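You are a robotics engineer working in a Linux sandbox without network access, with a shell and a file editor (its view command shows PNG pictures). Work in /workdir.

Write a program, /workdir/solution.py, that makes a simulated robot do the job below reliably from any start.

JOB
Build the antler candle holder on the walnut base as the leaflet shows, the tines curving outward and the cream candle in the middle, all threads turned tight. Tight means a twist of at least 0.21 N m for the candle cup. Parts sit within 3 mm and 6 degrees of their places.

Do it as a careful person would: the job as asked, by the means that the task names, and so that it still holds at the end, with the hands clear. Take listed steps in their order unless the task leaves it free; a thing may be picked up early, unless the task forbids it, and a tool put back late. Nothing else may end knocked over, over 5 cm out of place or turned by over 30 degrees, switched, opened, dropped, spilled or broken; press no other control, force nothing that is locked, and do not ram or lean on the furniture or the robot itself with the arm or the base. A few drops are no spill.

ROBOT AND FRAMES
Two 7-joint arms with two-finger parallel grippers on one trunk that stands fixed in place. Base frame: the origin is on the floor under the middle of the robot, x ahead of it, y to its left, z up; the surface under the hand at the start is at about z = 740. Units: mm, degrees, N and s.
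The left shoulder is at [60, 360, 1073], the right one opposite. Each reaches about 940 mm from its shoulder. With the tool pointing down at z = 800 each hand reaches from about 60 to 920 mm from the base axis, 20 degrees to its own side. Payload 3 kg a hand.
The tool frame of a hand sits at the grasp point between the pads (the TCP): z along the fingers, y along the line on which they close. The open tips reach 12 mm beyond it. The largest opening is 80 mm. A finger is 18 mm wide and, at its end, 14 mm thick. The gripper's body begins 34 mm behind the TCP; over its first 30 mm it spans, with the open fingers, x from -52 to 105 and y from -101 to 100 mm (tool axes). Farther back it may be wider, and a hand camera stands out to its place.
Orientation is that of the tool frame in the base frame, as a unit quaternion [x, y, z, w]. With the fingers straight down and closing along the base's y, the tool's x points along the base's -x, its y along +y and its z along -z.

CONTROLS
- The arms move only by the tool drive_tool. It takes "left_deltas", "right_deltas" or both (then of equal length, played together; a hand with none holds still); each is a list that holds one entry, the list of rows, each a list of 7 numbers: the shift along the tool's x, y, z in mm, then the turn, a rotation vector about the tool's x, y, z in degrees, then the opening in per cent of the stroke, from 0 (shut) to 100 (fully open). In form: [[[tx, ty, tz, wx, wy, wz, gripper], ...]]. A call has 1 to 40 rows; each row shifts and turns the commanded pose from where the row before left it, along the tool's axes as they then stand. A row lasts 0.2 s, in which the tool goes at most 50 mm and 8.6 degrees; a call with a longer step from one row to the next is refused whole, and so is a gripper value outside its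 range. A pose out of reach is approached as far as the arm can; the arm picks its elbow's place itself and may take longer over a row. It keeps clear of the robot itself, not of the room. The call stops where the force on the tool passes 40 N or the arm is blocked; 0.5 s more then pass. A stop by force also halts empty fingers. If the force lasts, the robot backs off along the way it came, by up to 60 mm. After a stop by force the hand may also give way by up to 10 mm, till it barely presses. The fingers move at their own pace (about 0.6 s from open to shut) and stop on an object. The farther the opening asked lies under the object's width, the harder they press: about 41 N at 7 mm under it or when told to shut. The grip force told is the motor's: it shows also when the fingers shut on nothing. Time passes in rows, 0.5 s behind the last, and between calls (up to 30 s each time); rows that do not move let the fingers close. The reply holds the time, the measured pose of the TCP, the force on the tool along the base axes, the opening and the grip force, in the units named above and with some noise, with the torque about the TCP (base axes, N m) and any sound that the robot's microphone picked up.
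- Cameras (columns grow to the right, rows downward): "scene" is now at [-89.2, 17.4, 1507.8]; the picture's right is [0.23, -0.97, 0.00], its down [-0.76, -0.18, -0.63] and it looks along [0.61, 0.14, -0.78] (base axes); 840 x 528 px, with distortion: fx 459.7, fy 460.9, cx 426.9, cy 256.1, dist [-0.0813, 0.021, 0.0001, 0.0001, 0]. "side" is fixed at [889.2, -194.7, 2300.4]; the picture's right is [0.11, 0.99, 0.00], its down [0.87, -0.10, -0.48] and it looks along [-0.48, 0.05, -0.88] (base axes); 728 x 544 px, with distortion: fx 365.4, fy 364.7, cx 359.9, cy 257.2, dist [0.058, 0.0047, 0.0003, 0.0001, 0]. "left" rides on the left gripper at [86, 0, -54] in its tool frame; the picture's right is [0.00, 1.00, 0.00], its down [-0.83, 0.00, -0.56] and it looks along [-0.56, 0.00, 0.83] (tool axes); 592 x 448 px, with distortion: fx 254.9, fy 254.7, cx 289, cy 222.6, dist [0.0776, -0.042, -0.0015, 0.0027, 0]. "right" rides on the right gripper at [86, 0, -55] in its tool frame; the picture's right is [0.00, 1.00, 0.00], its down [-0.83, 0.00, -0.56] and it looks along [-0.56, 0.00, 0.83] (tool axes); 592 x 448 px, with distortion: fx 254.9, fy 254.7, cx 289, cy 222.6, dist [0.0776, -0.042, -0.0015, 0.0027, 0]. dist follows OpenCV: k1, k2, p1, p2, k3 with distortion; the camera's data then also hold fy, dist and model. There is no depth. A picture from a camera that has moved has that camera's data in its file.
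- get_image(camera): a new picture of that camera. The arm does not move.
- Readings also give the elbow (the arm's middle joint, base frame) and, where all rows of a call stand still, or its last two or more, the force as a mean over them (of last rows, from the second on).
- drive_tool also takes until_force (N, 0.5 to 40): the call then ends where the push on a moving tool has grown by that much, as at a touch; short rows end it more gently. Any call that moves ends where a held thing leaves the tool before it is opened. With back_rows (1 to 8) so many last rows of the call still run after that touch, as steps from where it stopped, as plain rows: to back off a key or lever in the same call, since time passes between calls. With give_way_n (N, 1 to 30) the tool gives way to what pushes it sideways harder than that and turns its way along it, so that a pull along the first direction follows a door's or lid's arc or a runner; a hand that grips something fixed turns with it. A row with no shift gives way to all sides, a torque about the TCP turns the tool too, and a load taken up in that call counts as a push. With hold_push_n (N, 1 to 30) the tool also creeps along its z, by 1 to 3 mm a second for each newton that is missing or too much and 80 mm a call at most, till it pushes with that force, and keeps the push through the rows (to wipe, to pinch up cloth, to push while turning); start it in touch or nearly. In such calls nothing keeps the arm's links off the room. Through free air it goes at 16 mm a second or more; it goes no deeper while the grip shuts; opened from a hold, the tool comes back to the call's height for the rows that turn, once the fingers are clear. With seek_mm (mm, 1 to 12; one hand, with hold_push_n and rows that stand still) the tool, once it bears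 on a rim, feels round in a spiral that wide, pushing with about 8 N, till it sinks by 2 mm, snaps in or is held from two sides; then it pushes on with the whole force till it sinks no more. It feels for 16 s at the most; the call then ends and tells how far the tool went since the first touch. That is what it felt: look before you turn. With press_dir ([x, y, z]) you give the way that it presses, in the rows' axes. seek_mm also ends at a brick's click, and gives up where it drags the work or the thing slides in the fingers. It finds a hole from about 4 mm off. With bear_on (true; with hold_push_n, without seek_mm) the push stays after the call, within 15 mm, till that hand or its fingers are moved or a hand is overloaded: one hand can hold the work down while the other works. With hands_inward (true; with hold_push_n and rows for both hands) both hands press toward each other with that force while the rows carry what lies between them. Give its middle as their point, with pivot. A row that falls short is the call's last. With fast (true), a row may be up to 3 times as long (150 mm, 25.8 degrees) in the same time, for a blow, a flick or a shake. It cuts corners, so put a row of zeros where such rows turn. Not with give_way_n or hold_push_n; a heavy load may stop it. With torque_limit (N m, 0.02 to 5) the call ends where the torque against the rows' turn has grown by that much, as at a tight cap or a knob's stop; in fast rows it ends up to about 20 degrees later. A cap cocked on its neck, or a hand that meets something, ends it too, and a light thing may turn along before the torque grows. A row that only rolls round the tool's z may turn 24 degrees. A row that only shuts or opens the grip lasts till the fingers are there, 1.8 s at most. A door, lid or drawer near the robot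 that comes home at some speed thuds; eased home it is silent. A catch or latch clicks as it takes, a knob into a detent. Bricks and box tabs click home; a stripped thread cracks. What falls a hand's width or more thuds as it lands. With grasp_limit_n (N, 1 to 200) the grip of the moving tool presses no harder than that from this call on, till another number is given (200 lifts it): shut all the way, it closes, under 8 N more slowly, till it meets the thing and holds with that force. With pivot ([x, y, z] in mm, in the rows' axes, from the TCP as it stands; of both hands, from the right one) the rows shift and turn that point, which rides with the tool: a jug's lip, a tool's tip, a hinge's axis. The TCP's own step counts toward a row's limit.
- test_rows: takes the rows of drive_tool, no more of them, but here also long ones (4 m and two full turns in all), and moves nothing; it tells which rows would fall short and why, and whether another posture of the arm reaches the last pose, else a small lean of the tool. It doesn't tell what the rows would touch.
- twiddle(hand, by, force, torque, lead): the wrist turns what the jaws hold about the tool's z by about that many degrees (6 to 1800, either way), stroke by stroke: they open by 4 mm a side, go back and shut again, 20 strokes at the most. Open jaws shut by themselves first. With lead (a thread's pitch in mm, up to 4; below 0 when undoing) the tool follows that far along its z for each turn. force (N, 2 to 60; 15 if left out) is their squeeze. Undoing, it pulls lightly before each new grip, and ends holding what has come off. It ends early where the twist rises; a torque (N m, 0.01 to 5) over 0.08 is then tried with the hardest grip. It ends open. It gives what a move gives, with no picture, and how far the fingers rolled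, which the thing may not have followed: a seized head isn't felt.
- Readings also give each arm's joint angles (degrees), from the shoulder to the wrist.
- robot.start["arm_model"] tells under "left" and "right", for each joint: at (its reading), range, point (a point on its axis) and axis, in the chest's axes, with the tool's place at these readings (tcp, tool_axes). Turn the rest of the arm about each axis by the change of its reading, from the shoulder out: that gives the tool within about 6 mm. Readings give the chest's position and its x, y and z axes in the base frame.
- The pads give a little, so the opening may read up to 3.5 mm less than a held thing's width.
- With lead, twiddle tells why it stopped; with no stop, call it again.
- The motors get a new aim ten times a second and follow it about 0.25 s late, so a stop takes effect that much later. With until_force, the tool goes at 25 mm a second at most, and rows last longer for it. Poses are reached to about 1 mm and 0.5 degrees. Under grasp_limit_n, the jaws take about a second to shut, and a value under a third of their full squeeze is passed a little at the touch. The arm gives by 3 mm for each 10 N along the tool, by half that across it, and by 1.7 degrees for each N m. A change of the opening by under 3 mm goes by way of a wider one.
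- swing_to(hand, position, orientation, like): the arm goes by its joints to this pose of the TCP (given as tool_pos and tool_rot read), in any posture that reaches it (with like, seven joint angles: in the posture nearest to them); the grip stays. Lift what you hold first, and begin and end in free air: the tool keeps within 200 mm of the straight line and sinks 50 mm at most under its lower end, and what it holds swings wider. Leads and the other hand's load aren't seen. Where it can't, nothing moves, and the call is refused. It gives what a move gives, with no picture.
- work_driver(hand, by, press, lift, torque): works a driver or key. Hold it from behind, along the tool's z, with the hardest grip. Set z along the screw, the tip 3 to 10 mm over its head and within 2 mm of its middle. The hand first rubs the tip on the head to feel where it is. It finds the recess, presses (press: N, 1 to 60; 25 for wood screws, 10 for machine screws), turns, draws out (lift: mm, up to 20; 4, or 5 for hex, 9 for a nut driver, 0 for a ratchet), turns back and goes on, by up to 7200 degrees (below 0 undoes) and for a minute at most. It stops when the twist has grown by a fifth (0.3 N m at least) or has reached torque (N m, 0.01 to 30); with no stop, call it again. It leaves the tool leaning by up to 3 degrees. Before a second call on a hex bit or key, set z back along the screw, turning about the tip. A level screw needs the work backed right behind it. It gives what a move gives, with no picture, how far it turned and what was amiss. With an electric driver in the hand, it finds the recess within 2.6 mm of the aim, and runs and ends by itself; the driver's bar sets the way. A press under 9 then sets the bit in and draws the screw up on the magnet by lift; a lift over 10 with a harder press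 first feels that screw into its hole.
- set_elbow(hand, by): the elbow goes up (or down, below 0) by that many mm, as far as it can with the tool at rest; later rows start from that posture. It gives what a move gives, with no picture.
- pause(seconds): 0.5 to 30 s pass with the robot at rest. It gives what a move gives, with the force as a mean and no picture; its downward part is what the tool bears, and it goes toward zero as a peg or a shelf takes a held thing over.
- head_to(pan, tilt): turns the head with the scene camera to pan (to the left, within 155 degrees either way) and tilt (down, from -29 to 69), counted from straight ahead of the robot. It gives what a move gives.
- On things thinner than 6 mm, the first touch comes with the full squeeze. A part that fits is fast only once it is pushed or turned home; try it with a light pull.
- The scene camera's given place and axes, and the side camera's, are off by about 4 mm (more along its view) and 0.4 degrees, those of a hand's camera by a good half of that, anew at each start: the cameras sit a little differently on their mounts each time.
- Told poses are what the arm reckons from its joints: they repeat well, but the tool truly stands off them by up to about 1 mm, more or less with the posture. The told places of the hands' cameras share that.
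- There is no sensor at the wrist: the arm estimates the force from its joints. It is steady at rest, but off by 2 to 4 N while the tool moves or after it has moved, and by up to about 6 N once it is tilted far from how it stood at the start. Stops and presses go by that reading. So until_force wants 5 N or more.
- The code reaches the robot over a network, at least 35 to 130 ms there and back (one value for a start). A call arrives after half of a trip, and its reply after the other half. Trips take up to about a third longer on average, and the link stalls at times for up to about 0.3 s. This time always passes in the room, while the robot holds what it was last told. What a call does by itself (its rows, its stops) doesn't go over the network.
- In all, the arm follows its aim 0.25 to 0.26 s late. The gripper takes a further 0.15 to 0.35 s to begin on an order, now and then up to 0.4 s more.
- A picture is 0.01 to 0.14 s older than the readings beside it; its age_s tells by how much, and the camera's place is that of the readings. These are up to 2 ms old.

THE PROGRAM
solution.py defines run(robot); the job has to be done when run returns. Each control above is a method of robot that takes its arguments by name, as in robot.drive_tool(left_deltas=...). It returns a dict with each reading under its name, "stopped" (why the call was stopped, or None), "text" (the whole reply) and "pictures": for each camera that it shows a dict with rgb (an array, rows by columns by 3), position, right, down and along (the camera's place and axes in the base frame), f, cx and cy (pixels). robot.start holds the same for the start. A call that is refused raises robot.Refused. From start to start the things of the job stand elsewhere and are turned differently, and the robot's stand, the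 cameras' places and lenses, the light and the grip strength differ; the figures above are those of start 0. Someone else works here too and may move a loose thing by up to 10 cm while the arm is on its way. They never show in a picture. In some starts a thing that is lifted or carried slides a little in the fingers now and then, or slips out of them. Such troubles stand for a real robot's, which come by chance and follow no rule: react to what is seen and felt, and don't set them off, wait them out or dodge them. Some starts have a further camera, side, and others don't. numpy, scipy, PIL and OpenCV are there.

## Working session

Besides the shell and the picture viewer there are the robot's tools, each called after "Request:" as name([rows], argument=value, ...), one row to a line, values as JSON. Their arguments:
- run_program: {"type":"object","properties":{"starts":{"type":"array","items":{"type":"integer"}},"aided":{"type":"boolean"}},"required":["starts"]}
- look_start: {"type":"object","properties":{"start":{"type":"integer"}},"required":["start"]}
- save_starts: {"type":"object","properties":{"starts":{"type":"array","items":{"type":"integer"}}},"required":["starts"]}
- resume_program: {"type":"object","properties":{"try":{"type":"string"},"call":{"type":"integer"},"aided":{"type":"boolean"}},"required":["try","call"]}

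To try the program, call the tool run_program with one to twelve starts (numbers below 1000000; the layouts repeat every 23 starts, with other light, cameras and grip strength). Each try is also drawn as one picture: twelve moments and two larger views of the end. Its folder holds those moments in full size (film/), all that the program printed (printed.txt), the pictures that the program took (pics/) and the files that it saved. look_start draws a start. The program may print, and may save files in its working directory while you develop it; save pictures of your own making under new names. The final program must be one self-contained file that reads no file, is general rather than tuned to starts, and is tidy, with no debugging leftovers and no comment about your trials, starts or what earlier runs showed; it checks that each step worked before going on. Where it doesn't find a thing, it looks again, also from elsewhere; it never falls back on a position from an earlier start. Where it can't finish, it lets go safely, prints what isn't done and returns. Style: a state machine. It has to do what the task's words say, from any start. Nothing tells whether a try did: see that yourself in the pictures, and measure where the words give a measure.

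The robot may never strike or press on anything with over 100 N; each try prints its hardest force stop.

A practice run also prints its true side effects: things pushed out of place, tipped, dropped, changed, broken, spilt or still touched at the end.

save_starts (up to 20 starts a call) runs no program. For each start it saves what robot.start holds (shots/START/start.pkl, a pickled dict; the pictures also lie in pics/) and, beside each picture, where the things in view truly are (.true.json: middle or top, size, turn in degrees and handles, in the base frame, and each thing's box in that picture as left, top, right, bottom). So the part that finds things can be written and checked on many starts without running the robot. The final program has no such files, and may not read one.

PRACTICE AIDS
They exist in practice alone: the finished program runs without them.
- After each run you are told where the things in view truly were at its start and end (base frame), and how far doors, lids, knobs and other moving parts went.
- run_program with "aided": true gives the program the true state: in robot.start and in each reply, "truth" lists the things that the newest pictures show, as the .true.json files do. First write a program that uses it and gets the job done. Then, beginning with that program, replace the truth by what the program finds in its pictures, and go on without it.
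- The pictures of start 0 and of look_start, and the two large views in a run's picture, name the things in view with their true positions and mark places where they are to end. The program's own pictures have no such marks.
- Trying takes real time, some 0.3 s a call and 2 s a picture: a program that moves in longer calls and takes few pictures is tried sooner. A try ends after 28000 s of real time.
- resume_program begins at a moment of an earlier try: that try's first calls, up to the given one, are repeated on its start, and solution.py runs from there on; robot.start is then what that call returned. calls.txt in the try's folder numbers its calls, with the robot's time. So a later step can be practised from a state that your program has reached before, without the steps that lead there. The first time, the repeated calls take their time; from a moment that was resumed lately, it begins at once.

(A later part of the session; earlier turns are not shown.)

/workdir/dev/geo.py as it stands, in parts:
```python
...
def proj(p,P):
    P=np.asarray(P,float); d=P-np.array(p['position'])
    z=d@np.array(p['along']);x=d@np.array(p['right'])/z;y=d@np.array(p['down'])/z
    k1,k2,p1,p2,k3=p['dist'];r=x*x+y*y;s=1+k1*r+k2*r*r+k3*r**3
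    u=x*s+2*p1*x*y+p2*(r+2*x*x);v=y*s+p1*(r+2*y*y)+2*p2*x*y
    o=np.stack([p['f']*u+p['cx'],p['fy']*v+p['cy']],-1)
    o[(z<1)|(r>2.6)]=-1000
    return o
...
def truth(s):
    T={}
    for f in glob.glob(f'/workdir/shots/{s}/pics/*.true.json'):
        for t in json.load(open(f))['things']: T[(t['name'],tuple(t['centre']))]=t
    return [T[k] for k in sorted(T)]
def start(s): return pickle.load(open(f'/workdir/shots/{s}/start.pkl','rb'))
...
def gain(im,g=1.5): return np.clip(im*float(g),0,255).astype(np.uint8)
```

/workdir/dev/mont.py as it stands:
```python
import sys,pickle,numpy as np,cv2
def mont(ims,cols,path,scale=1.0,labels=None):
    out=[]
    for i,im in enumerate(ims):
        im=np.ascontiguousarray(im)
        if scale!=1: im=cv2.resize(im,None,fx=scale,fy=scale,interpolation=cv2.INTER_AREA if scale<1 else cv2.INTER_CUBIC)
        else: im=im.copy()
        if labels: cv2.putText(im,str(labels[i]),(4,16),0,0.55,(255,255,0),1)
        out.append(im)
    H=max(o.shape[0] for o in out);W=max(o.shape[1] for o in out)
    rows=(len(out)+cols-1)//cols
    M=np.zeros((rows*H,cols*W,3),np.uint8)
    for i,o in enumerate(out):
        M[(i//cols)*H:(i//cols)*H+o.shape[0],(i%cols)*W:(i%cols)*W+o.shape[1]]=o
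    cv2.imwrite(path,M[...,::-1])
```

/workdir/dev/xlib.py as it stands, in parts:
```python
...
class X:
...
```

View /workdir/v/a.png

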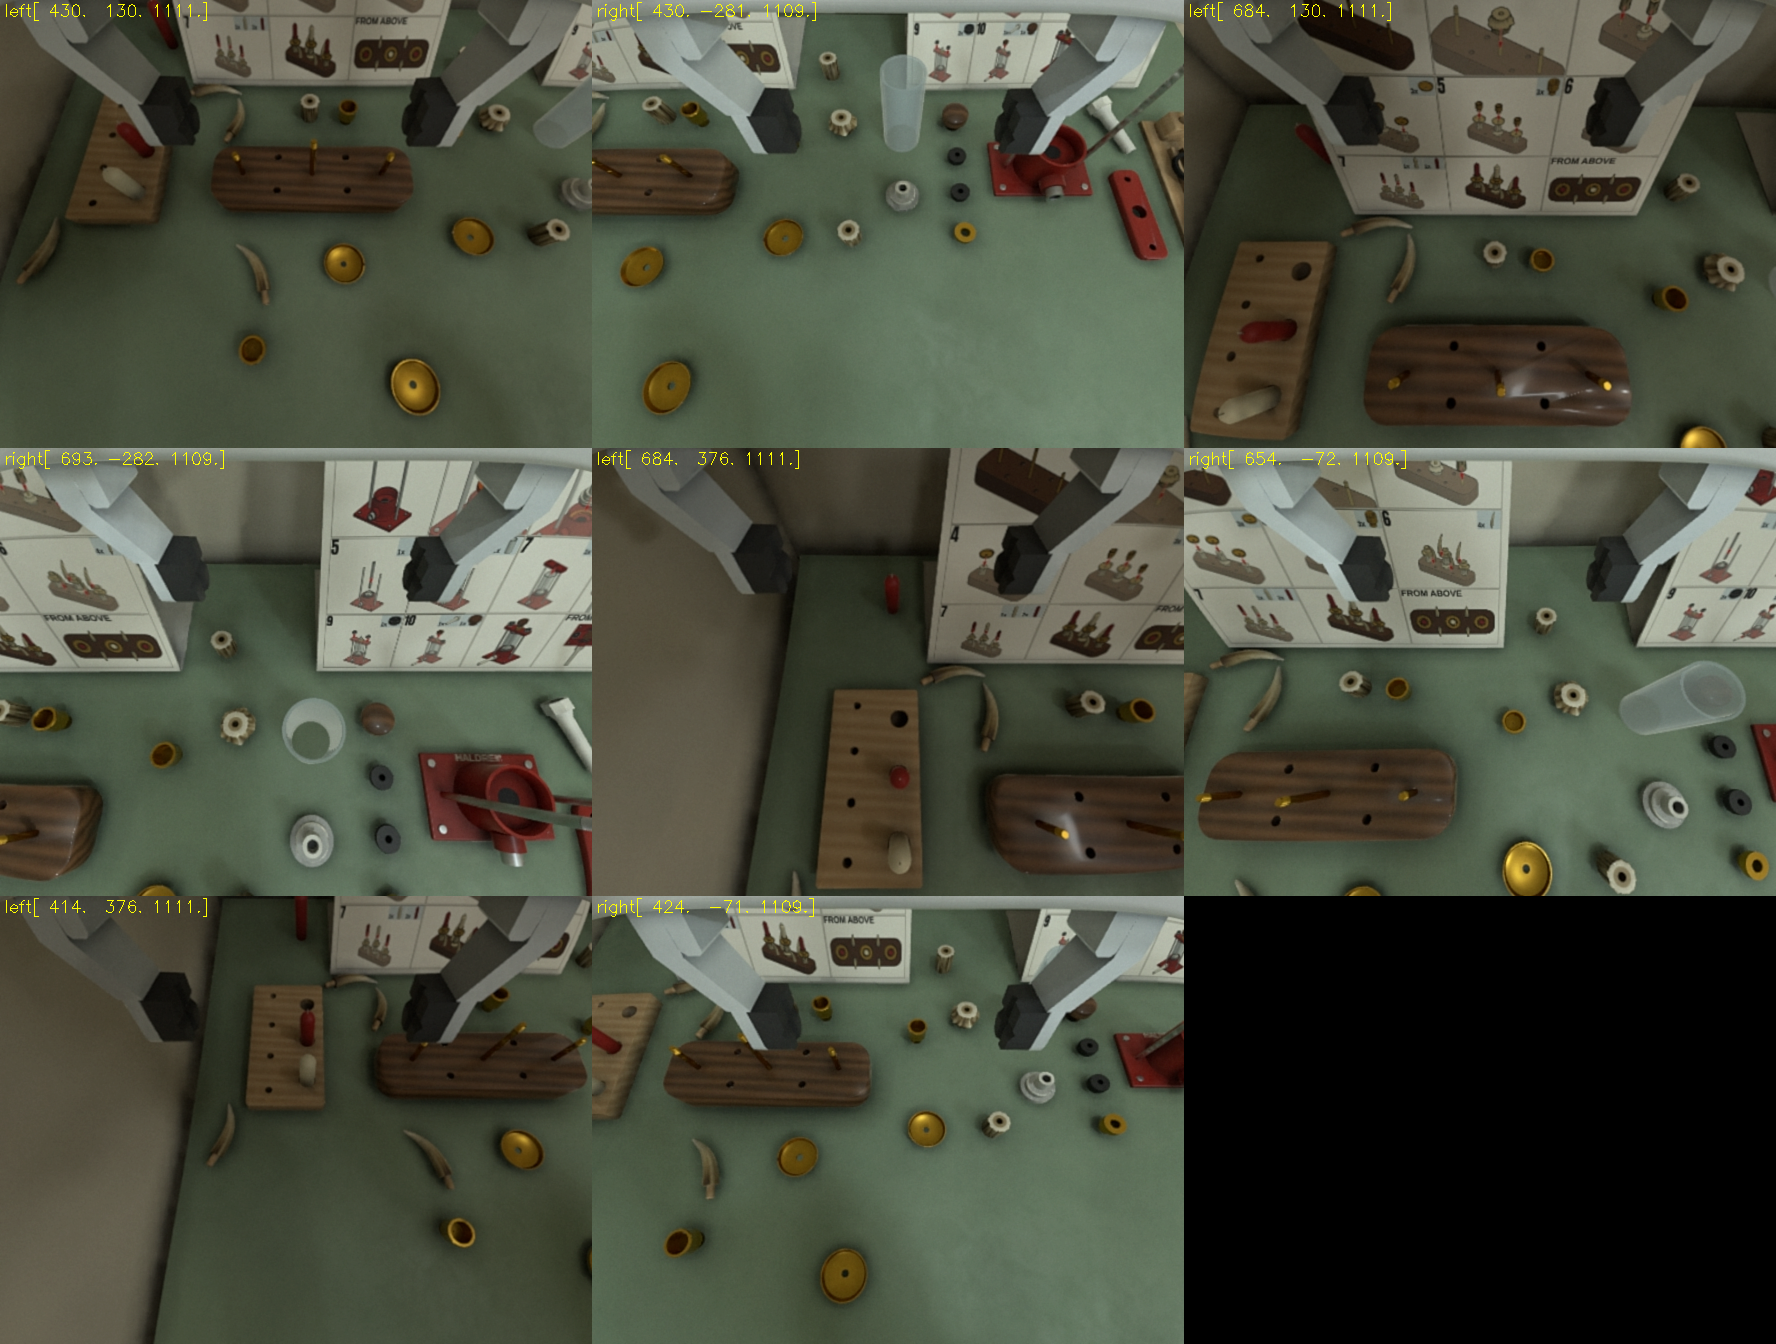

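View /workdir/v/b.png

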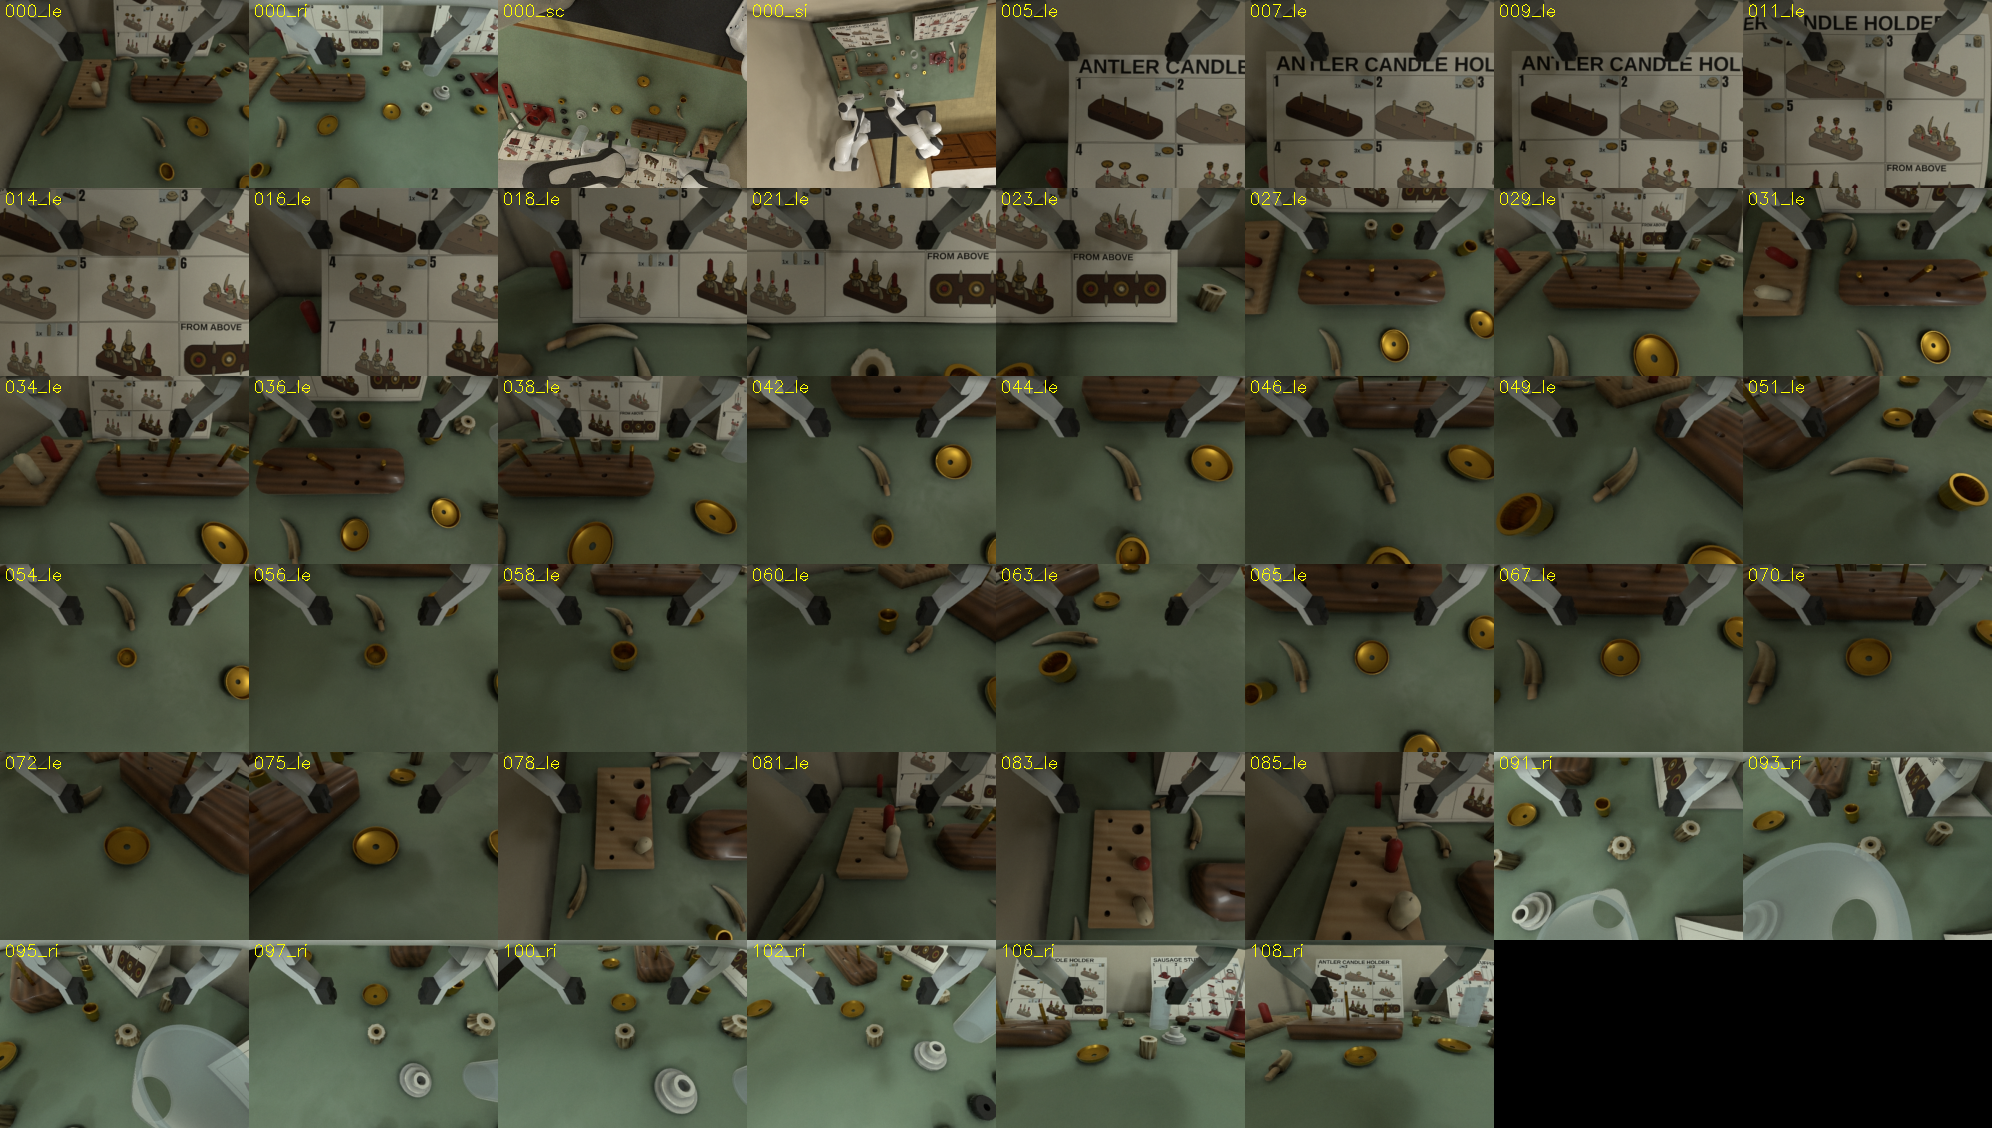

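```bash
cd /workdir && cat > dev/ba.py <<'E'
import sys;sys.path.insert(0,'dev')
from mont import *
from geo import *
from scipy.optimize import least_squares
from scipy.spatial.transform import Rotation as Rot
np.set_printoptions(suppress=True,precision=2,linewidth=170)
def dark(p,c,r=5.15):
    c=np.array(c,float)
    for it in range(3):
        h=14;res=.25
        t=np.arange(-h,h+.01,res);X,Y=np.meshgrid(t,t,indexing='ij')
        uv=proj(p,c+np.stack([X,Y,0*X],-1)).astype(np.float32)
        g=cv2.remap(p['rgb'].astype(np.float32)[...,0],uv[...,0],uv[...,1],cv2.INTER_LINEAR)
        if uv.min()<0 or uv[...,0].max()>591 or uv[...,1].max()>300: return None
        th=(np.median(g)+np.percentile(g,3))/2
        n,l,st,ce=cv2.connectedComponentsWithStats((g<th).astype(np.uint8))
        k=1+np.argmax(st[1:,4]);c=c+[ce[k][1]*res-h,ce[k][0]*res-h,0]
    d=2*np.sqrt(st[k,4]/np.pi)*res
    return (proj(p,c[None])[0],d) if abs(d-2*r)<1.2 else None
def corr(p,x):
    q=dict(p);R=np.stack([p['right'],p['down'],p['along']],1);q['position']=p['position']+R@x[:3]
    R=R@Rot.from_rotvec(np.radians(x[3:6])).as_matrix();q['right'],q['down'],q['along']=R.T
    if len(x)>6: q['f']=p['f']*(1+x[6]/100);q['fy']=p['fy']*(1+x[6]/100)
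    return q
def ba(P,nf=6):
    H=np.array([[624+a*27,117+b*50,780] for a in(-1,1) for b in(-1,1)],float)
    obs=[(i,j,o) for i,p in enumerate(P) for j,h in enumerate(H) for o in [dark(p,h)] if o]
    def f(x):
        Q=[corr(p,x[12:]) for p in P];X=x[:12].reshape(4,3)
        return np.concatenate([proj(Q[i],X[j][None])[0]-o[0] for i,j,o in obs]+[x[12:15]/30])
    s=least_squares(f,np.r_[H.ravel(),np.zeros(nf)],loss='soft_l1',f_scale=.3)
    print(len(obs),'rms',s.fun.std().round(2),'cam',s.x[12:],'d',np.median([o[2][1] for o in obs]).round(2),'\n  ',s.x[:12])
    return s.x[12:]
if __name__=='__main__':
  ims=[]
  for s in(0,3):
    A=pickle.load(open(f'runs/007_start{s}/pics.pkl','rb'))
    print([(t['centre'],t.get('yaw')) for t in truth(s) if 'base' in t['name']])
    for h in('left','right'):
        P=[a[1] for a in A if a[0]==h and a[3]=='holes']
        if s==0: ba(P);ba(P,7)
        ims+=[gain(a[1]['rgb'][270:,60:540],2) for a in A if a[0]==h and a[3]=='fingers']
        for a in A:
            if a[0]==h and s==0 and a[3] in('holes',):
                R=Rot.from_quat(a[2][h+'_tool_rot']).as_matrix();print(R.T@(a[1]['position']-a[2][h+'_tool_pos']),(R.T@a[1]['along']).round(4)*100,(R.T@a[1]['right']).round(4)*100,a[1]['position'],a[1]['along'][0])
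  mont(ims,2,'v/a.png',2)
E
python dev/ba.py; python - <<'E'
import pickle
d=pickle.load(open('/workdir/shots/0/start.pkl','rb'))
print(d['arm_model'])
E
```

```text
[([624.0, 117.0, 797.0], -90.0)]
28 rms 0.12 cam [-0.79 -0.87  2.1  -0.03  0.16  0.39] d 9.71 
   [596.34  67.   781.33 596.73 167.53 781.15 650.62  66.14 781.25 651.04 166.95 781.42]
28 rms 0.12 cam [-0.81 -0.85  1.98 -0.01  0.16  0.37 -1.13] d 9.71 
   [596.03  66.41 781.33 596.38 168.08 781.16 650.93  65.53 781.28 651.32 167.55 781.43]
[ 86.3    0.22 -55.85] [-56.34   0.01  82.62] [ -0.11 100.    -0.09] [548.6 117.4 998.5] 0.3315
[ 86.21   0.36 -55.75] [-56.3    0.1   82.65] [  0.   100.    -0.13] [ 500.9  117.7 1054.7] 0.4094
[ 85.7    0.35 -56.05] [-56.25   0.06  82.68] [ -0.08 100.    -0.12] [472.7 116.8 967.4] 0.633
[ 85.76   0.35 -55.97] [-56.35  -0.01  82.62] [  0.04 100.     0.05] [563.1  45.3 991.1] 0.265
[ 85.32   0.35 -55.73] [-56.34  -0.14  82.62] [ -0.07 100.     0.11] [640.1  25.  991. ] -0.0703
[ 86.35  -0.02 -55.93] [-56.19   0.04  82.71] [ -0.16 100.    -0.16] [548.3 207.5 990.4] 0.3147
[ 85.88  -0.4  -55.96] [-56.19   0.07  82.72] [  0.03 100.    -0.06] [644.  233.  991.4] -0.0834
21 rms 0.08 cam [ 1.76  1.31 -2.29  0.    0.09 -0.02] d 9.41 
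   [597.24  64.61 778.03 596.79 164.93 778.11 651.6   64.35 777.77 651.04 164.8  777.77]
21 rms 0.08 cam [ 1.68  1.33 -2.39  0.    0.11 -0.07  0.74] d 9.41 
   [597.45  64.7  778.09 596.91 164.39 778.09 651.43  64.5  777.83 650.85 164.29 777.68]
[ 84.81  -1.23 -53.5 ] [-56.3    0.14  82.65] [  0.03 100.    -0.14] [548.5  78.9 996.7] 0.3289
[ 84.89  -0.82 -53.84] [-56.14   0.06  82.75] [ -0.   100.    -0.08] [ 501.6   79.  1052.3] 0.4112
[ 85.23  -1.35 -53.24] [-56.29   0.06  82.66] [  0.02 100.    -0.06] [473.6  80.2 965.2] 0.6303
[ 86.11  -1.04 -53.52] [-56.33   0.01  82.63] [ -0.03 100.    -0.03] [563.9   6.6 988.4] 0.2631
[ 86.61  -0.09 -53.43] [-56.41  -0.04  82.57] [ -0.06 100.     0.02] [640.1 -14.  988.9] -0.0653
[ 84.37  -0.69 -53.18] [-56.29   0.14  82.65] [ -0.09 100.    -0.22] [549.5 169.2 988.2] 0.3156
[ 84.51   0.69 -53.52] [-56.07   0.05  82.81] [ -0.12 100.    -0.14] [645.1 194.8 988.6] -0.0864
[([624.0, 117.0, 797.0], -90.0)]
{'left': {'at': [5.25, -15.95, 6.18, 145.69, 2.21, 50.18, 9.78], 'range': [[-164.0, 164.0], [-99.0, 99.0], [-164.0, 164.0], [6.0, 174.0], [-164.0, 164.0], [-33.0, 179.0], [-209.0, 119.0]], 'point': [[60.0, 360.0, 0.0], [60.0, 360.0, 0.0], [-26.5, 368.0, 303.8], [51.3, 351.9, 326.4], [393.4, 289.6, 143.9], [393.4, 289.6, 143.9], [480.2, 274.7, 36.9]], 'axis': [[0.0, 0.0, -1.0], [0.0916, 0.9958, 0.0], [0.2736, -0.0252, -0.9615], [0.1941, 0.9805, 0.0296], [-0.757, 0.1306, 0.6402], [0.17, 0.9855, 0.0], [-0.0003, 0.0001, 1.0]], 'slides': [False, False, False, False, False, False, False], 'tcp': [480.2, 274.7, -63.1], 'tool_axes': [[-1.0, 0.0001, -0.0003], [0.0001, 1.0, -0.0001], [0.0003, -0.0001, -1.0]]}, 'right': {'at': [29.98, -0.71, 4.83, 131.12, -0.05, 49.76, 34.79], 'range': [[-164.0, 164.0], [-99.0, 99.0], [-164.0, 164.0], [6.0, 174.0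], [-164.0, 164.0], [-33.0, 179.0], [-209.0, 119.0]], 'point': [[60.0, -360.0, 0.0], [60.0, -360.0, 0.0], [56.6, -362.0, 316.0], [124.3, -314.9, 317.0], [408.4, -117.6, 130.9], [408.4, -117.6, 130.9], [480.5, -67.6, 23.7]], 'axis': [[0.0, 0.0, 1.0], [-0.4997, 0.8662, 0.0], [-0.0108, -0.0062, 0.9999], [-0.5709, 0.821, -0.0011], [0.6256, 0.4342, -0.6482], [-0.5714, 0.8207, -0.0017], [-0.0014, -0.0031, -1.0]], 'slides': [False, False, False, False, False, False, False], 'tcp': [480.4, -67.9, -76.3], 'tool_axes': [[-1.0, -0.001, 0.0014], [-0.001, 1.0, -0.0031], [-0.0014, -0.0031, -1.0]]}}
```

View /workdir/v/a.png

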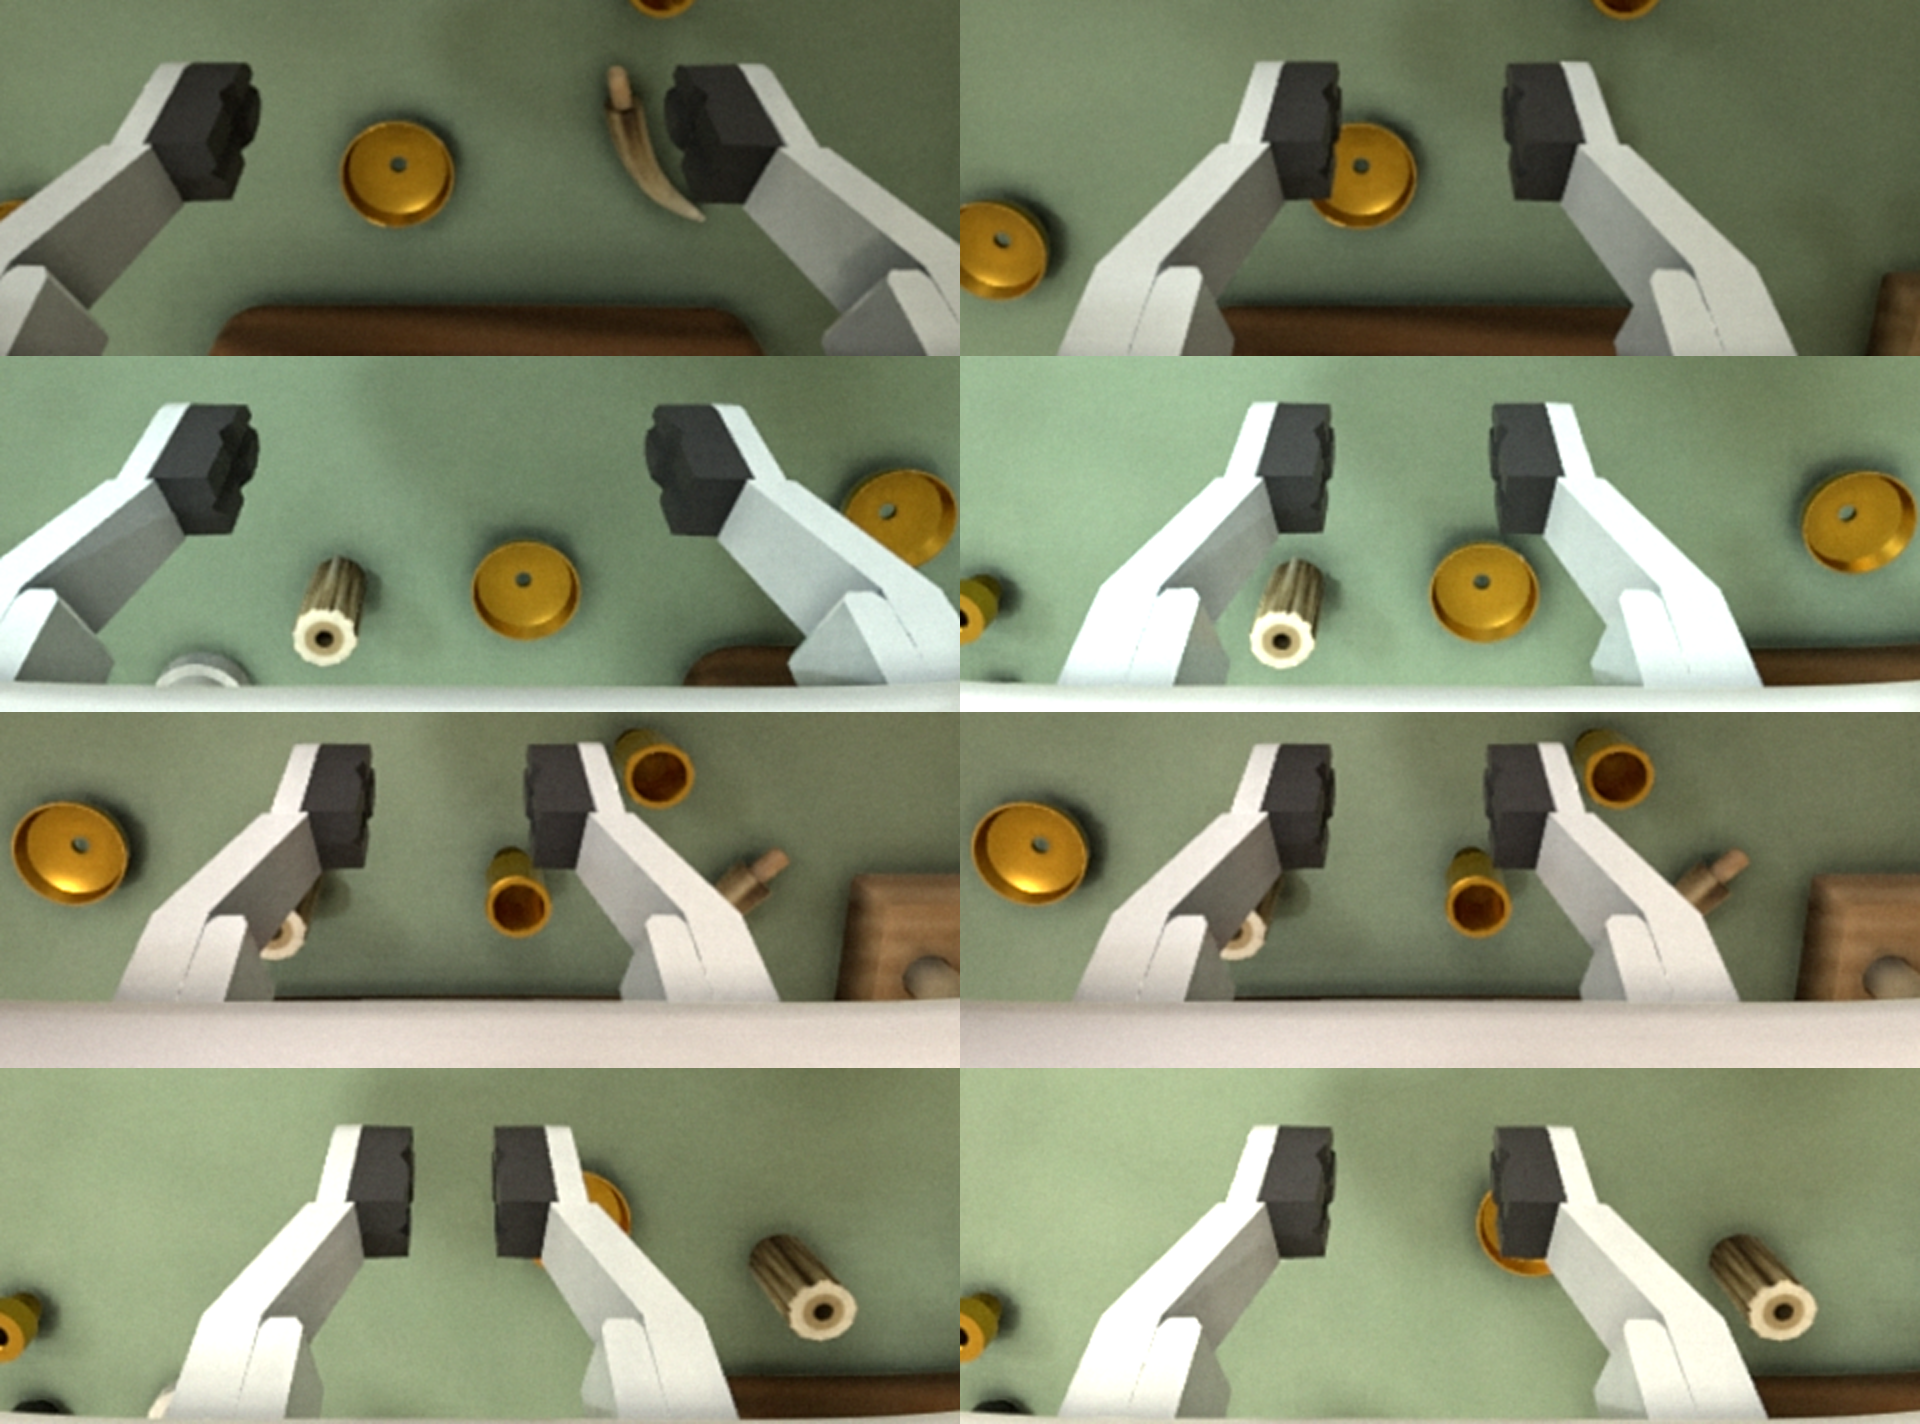

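```bash
cd /workdir && cat > /tmp/a.py <<'E'
import sys;sys.path.insert(0,'dev')
from ba import *
for h in('left','right'):
    O=[]
    for s in range(40):
        d=start(s);R=Rot.from_quat(d[h+'_tool_rot']).as_matrix();O.append(R.T@(d['pictures'][h]['position']-d[h+'_tool_pos']))
    print(h,np.mean(O,0),np.std(O,0),O[0],O[3])
def fk(m,q):
    T=np.eye(4)
    for p,a,q0,qq in zip(m['point'],m['axis'],m['at'],q):
        R=Rot.from_rotvec(np.array(a)/np.linalg.norm(a)*np.radians(qq-q0)).as_matrix();J=np.eye(4);J[:3,:3]=R;J[:3,3]=p-R@p;T=T@J
    return T[:3,:3]@m['tcp']+T[:3,3]
for s in(0,3,23):
    A=pickle.load(open(f'runs/007_start{s}/pics.pkl','rb'));d=start(s)
    for h in('left','right'):
        M=[];y=[];
        for a in A:
            if a[0]==h:
                R=Rot.from_quat(a[2][h+'_tool_rot']).as_matrix();M.append(np.c_[R,np.eye(3)]);y.append(a[1]['position']-a[2][h+'_tool_pos'])
                Rc=np.stack([a[1][k] for k in('right','down','along')],1);Rt=Rc@np.array([[0,1,0],[-.8267,0,-.5627],[-.5627,0,.8267]])
                if s==0: print('   ',a[2][h+'_tool_pos'],a[1]['position']-Rt@[85.7,0,-54.6]-a[2][h+'_tool_pos'],fk(d['arm_model'][h],a[2][h+'_joint angles'])+d['chest position']-a[2][h+'_tool_pos'])
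        if not M: continue
        M=np.vstack(M);y=np.concatenate(y);x=np.linalg.lstsq(M,y,rcond=None)[0];print(s,h,x,(M@x-y).std())
E
python /tmp/a.py; sed -n 1,12p runs/007_start0/log.txt | cut -c1-200; cat runs/006_start0/printed.txt
```

```text
left [ 85.62   0.01 -55.8 ] [0.32 0.33 0.23] [ 85.7   0.3 -55.8] [ 85.2   0.2 -55.9]
right [ 85.81  -0.09 -53.52] [0.84 0.83 0.26] [ 85.31  -1.14 -53.43] [ 86.7   0.1 -53.4]
    [380.6, 101.2, 900.4] [-0.09  0.36  1.05] [-0.43 -0.16 -0.03]
    [379.9, 99.6, 900.4] [-0.16  0.46  1.36] [-0.72  0.09  0.04]
    [617.6, 117.2, 922.3] [-0.19  0.17  1.42] [-0.01 -0.32  0.03]
    [576.0, 117.5, 984.7] [-0.27  0.43  1.24] [-0.66 -0.21 -0.5 ]
    [563.0, 116.8, 919.1] [-0.14  0.36  1.43] [-0.48 -0.15 -0.07]
    [611.6, 102.3, 921.2] [-0.11  0.42  1.42] [-0.23 -0.5   0.34]
    [627.7, 98.3, 921.3] [-0.33  0.59  1.11] [-0.46  0.14  0.13]
    [600.7, 145.3, 927.4] [-0.43  0.4   1.31] [-0.64  0.02 -0.25]
    [630.5, 153.6, 928.0] [-0.31  0.17  1.29] [-0.24 -0.13 -0.03]
0 left [ 85.6    0.01 -55.    -0.34   0.35   0.94] 0.11269651013522054
    [380.4, -150.8, 900.6] [ 0.5  -1.13 -1.15] [0.15 0.57 0.47]
    [380.0, -149.9, 899.5] [ 0.46 -0.96 -1.27] [0.35 0.37 0.26]
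    [616.5, 80.0, 923.0] [ 0.6  -1.12 -1.27] [ 0.14 -0.3  -0.55]
    [576.0, 79.7, 984.7] [ 0.56 -0.78 -1.  ] [ 0.27 -0.68 -0.58]
    [563.0, 81.1, 919.3] [ 0.6 -1.3 -1.3] [-0.39  0.61  0.65]
    [611.5, 65.3, 920.8] [ 0.46 -1.09 -0.94] [-0.51  0.15  0.06]
    [627.4, 61.0, 921.3] [ 0.32 -0.94 -0.87] [-0.39  0.33  0.14]
    [601.1, 109.0, 927.7] [ 0.29 -1.34 -1.51] [ 0.26 -0.3   0.15]
    [630.4, 116.5, 928.1] [ 0.48 -1.05 -1.38] [-0.45  0.18 -0.11]
    [499.7, -6.2, 1050.3] [ 0.38 -1.31 -1.22] [ 0.01 -0.16 -0.14]
    [499.7, -6.1, 1050.3] [ 0.46 -1.31 -1.21] [-0.01 -0.23 -0.02]
    [499.7, -6.1, 1050.3] [ 0.46 -1.21 -1.21] [-0.01 -0.23 -0.02]
0 right [ 85.68  -0.03 -54.74   0.45  -1.13  -1.33] 0.15222453874467753
3 left [ 85.67  -0.13 -54.77   0.39   0.24   1.24] 0.15567084941865914
3 right [ 85.62  -0.04 -54.48  -1.26   0.24  -1.06] 0.13281645767164146
1 r drive  t 2.2 p [399.6, -350.5, 1049.5] F [1.0, 1.5, 0.2] T [-0.1, -0.08, 0.04] w 80.1 0.0 q [ 14 -37 -12 156  -8  61   8] 
2 l drive  t 4.8 p [380.6, 101.3, 900.4] F [-1.0, 1.5, 0.2] T [-0.17, -0.11, -0.07] w 80.1 0.0 q [ 16   5  18 139  14  58  24] 
5 l drive  t 8.5 p [379.9, 99.6, 900.4] F [-0.3, 1.7, -0.2] T [-0.16, 0.03, -0.07] w 31.8 0.1 q [ 16   5  18 139  14  58  24] 
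7 l drive  t 10.1 p [380.0, 99.7, 900.4] F [-0.5, 1.7, -0.5] T [-0.18, 0.03, -0.05] w 80.1 0.0 q [ 16   5  18 139  14  58  24] 
8 l drive  t 11.9 p [600.3, 80.6, 980.5] F [-1.3, 2.7, -0.3] T [-0.28, -0.09, -0.24] w 80.1 0.1 q [ 16  16  12 112  -4  53  30] 
9 l drive  t 13.0 p [616.8, 117.1, 923.8] F [0.4, 0.7, 1.1] T [0.08, -0.01, -0.13] w 80.1 0.0 q [ 12  28  12 101   1  66  22] 
12 l drive  t 15.3 p [575.9, 117.7, 984.2] F [-0.1, 1.3, 0.1] T [-0.08, -0.12, -0.13] w 80.1 0.0 q [ 12  14  12 112   1  63  24] 
15 l drive  t 17.8 p [563.0, 116.7, 919.1] F [-0.9, 0.6, 0.7] T [-0.06, -0.04, 0.02] w 80.1 0.1 q [ 15  13  11 128  -8  35  32] 
18 l drive  t 21.1 p [611.3, 102.0, 921.4] F [-0.3, 1.4, 1.6] T [-0.26, 0.01, -0.04] w 80.1 0.0 q [ 16  22   8 111   8  50  67] 
21 l drive  t 24.4 p [627.8, 98.1, 921.3] F [-1.7, 1.1, 0.7] T [-0.17, -0.1, -0.05] w 80.1 0.1 q [ 23  21   0 114  13  40 114] 
24 l drive  t 30.1 p [600.7, 145.4, 927.5] F [0.3, 0.9, 0.1] T [-0.17, -0.1, -0.16] w 80.1 0.1 q [  6  19  17 116 -10  51 -22] 
27 l drive  t 33.4 p [630.5, 153.6, 927.7] F [0.9, 1.6, -0.5] T [-0.15, -0.07, -0.24] w 80.1 0.0 q [  1  22  22 113 -17  49 -68] 
wall 546.0 3234.8074901103973
l [0.2 0.  0. ] [ 0.5 -0.1  0.2] [ 86.6   0.2 -55.5] [ 0.   0.1 -0.1] [141.1, 322.9, 1386.9]
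r [-0.9 -0.4  0.3] [-0.9  0.1  0.2] [ 85.   -1.  -53.5] [-0.1 -0.1 -0.1] [105.9, -358.2, 1395.9]
t 2.5 4.1 real 3.1 1.6 3.4 None
l [-16.5  -0.3  -0.8] [-16.6  -0.2  -0.6] [ 86.    0.5 -56. ] [ 0.  -0.1 -0.1] [361.1, 270.0, 1160.0]
r [-7.6 -0.8 -0.1] [-7.6 -0.4 -0.1] [ 85.   -1.1 -53.8] [-0.1 -0.1 -0. ] [339.1, -320.9, 1237.9]
t 7.0 8.6 real 3.8 3.0 3.8 None
l [-16.2   0.4  -0.5] [-16.2  -0.2  -0.3] [ 86.2   0.4 -55.5] [ 0.   0.1 -0.1] [328.8, 373.1, 1257.9]
r [-6.9 -0.3  0.5] [-6.9 -0.7  0.3] [ 85.2  -1.  -53.5] [ 0.  -0.1  0. ] [333.0, -246.9, 1211.8]
t 11.6 13.2 real 3.4 1.7 4.6 None
l [-16.2   0.1  -0.2] [-16.3   0.   -0.2] [ 86.2   0.5 -55.8] [ 0.   0.1 -0.1] [85.1, 356.0, 1398.9]
r [-7.7  0.2 -0.2] [-7.4  0.  -0.2] [ 84.5  -0.9 -53.7] [ 0.  -0.1 -0.1] [152.1, -303.1, 1381.0]
t 16.1 17.7 real 3.1 1.6 3.1 None
3270.9634788036346
```

```bash
cd /workdir && cat > /tmp/a.py <<'E'
import sys;sys.path.insert(0,'dev')
from ba import *
A=pickle.load(open(f'runs/007_start0/pics.pkl','rb'))
cal={'left':[-0.79,-0.87,2.1,-0.03,0.16,0.39],'right':[1.76,1.31,-2.29,0,0.09,-0.02]}
ims=[]
for h in cal:
  for a in A:
    if a[0]==h and a[3]=='fingers':
        p=dict(a[1]);p.update(position=np.array([85.65,0,-54.7]),right=np.array([0,1.,0]),down=np.array([-.8267,0,-.5627]),along=np.array([-.5627,0,.8267]))
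        p=corr(p,np.array(cal[h]));w=a[2][h+'_gripper_width']
        for sg in(1,-1):
            Y,Z=np.meshgrid(np.arange(-15,45,.125),np.arange(-40,18,.125))
            uv=proj(p,np.stack([Y*0+9,sg*(Y+w/2),Z],-1)).astype(np.float32)
            im=gain(cv2.remap(p['rgb'],uv[...,0],uv[...,1],cv2.INTER_CUBIC),1.6)
            im[::40,::4]=(255,255,0);im[::4,::40]=(255,255,0);im[320]=(255,0,0);im[:,120]=(255,0,0)
            ims.append(im)
mont(ims,4,'v/a.png')
print(A[0][1].keys(),A[0][1]['right'],A[0][1]['position'],A[0][1]['f'],A[0][1]['dist'])
E
python /tmp/a.py; grep PROBE runs/007_start*/log.txt | cut -c1-170
```

```text
dict_keys(['position', 'right', 'down', 'along', 'f', 'cx', 'cy', 'fy', 'dist', 'model', 'age_s', 'rgb']) [-0.  1.  0.] [326.  101.2 987.2] 254.9 [ 0.08 -0.04 -0.    0.    0.  ]
runs/007_start23/log.txt:PROBE 0 0 100 [560.1 459.7 900.3] [0. 1. 0.] [0.4, -2.1, -0.1] [189.9, 382.0, 1372.0]
runs/007_start23/log.txt:PROBE 0 0 0 [559.6 459.6 899.9] [0. 1. 0.] [0.0, -2.1, -1.1] [190.0, 382.0, 1371.9]
runs/007_start23/log.txt:PROBE 0 20 0 [559.7 480.9 900.8] [0.   0.94 0.34] [-0.1, -2.2, -1.3] [194.0, 374.9, 1370.9]
runs/007_start23/log.txt:PROBE 0 40 0 [561.1 510.6 899.9] [0.   0.77 0.64] [1.7, -1.0, -1.1] [211.0, 366.0, 1362.9]
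runs/007_start23/log.txt:PROBE 45 20 0 [559.6 499.4 900.6] [-0.66  0.66  0.34] [0.8, -2.5, -1.0] [196.1, 376.1, 1369.1]
runs/007_start23/log.txt:PROBE 45 45 0 [560.3 531.7 900.3] [-0.5   0.5   0.71] [2.1, -0.9, -1.5] [218.1, 362.0, 1359.0]
runs/007_start23/log.txt:PROBE 90 60 0 [559.3 545.  900.5] [-0.5   0.    0.87] [1.4, -1.5, -1.5] [237.1, 114.9, 1196.9]
runs/007_start23/log.txt:PROBE 90 45 0 [560.1 545.2 899.9] [-0.71  0.    0.71] [1.7, -1.8, -0.6] [242.0, 157.2, 1252.8]
runs/007_start23/log.txt:PROBE 90 30 0 [560.3 537.9 900.2] [-0.87  0.    0.5 ] [1.4, -1.4, -1.4] [235.8, 212.1, 1304.9]
runs/007_start23/log.txt:PROBE 90 15 0 [559.6 521.6 900. ] [-0.97  0.    0.26] [-0.6, -2.3, -0.7] [225.2, 264.0, 1338.1]
runs/007_start23/log.txt:PROBE 90 0 0 [559.6 508.3 900.4] [-1.  0.  0.] [-0.2, -2.4, -1.3] [222.0, 299.9, 1349.9]
runs/007_start23/log.txt:PROBE -90 0 0 [560.7 451.1 900. ] [1. 0. 0.] [-0.1, -2.3, -0.6] [195.1, 347.0, 1369.9]
runs/007_start23/log.txt:PROBE -90 30 0 [560.  500.4 899.8] [0.87 0.   0.5 ] [1.7, -1.5, -1.3] [207.9, 323.0, 1362.1]
runs/007_start23/log.txt:PROBE -90 55 0 [559.1 545.  899.7] [0.57 0.   0.82] [2.8, -2.4, -1.9] [238.0, 278.2, 1334.1]
```

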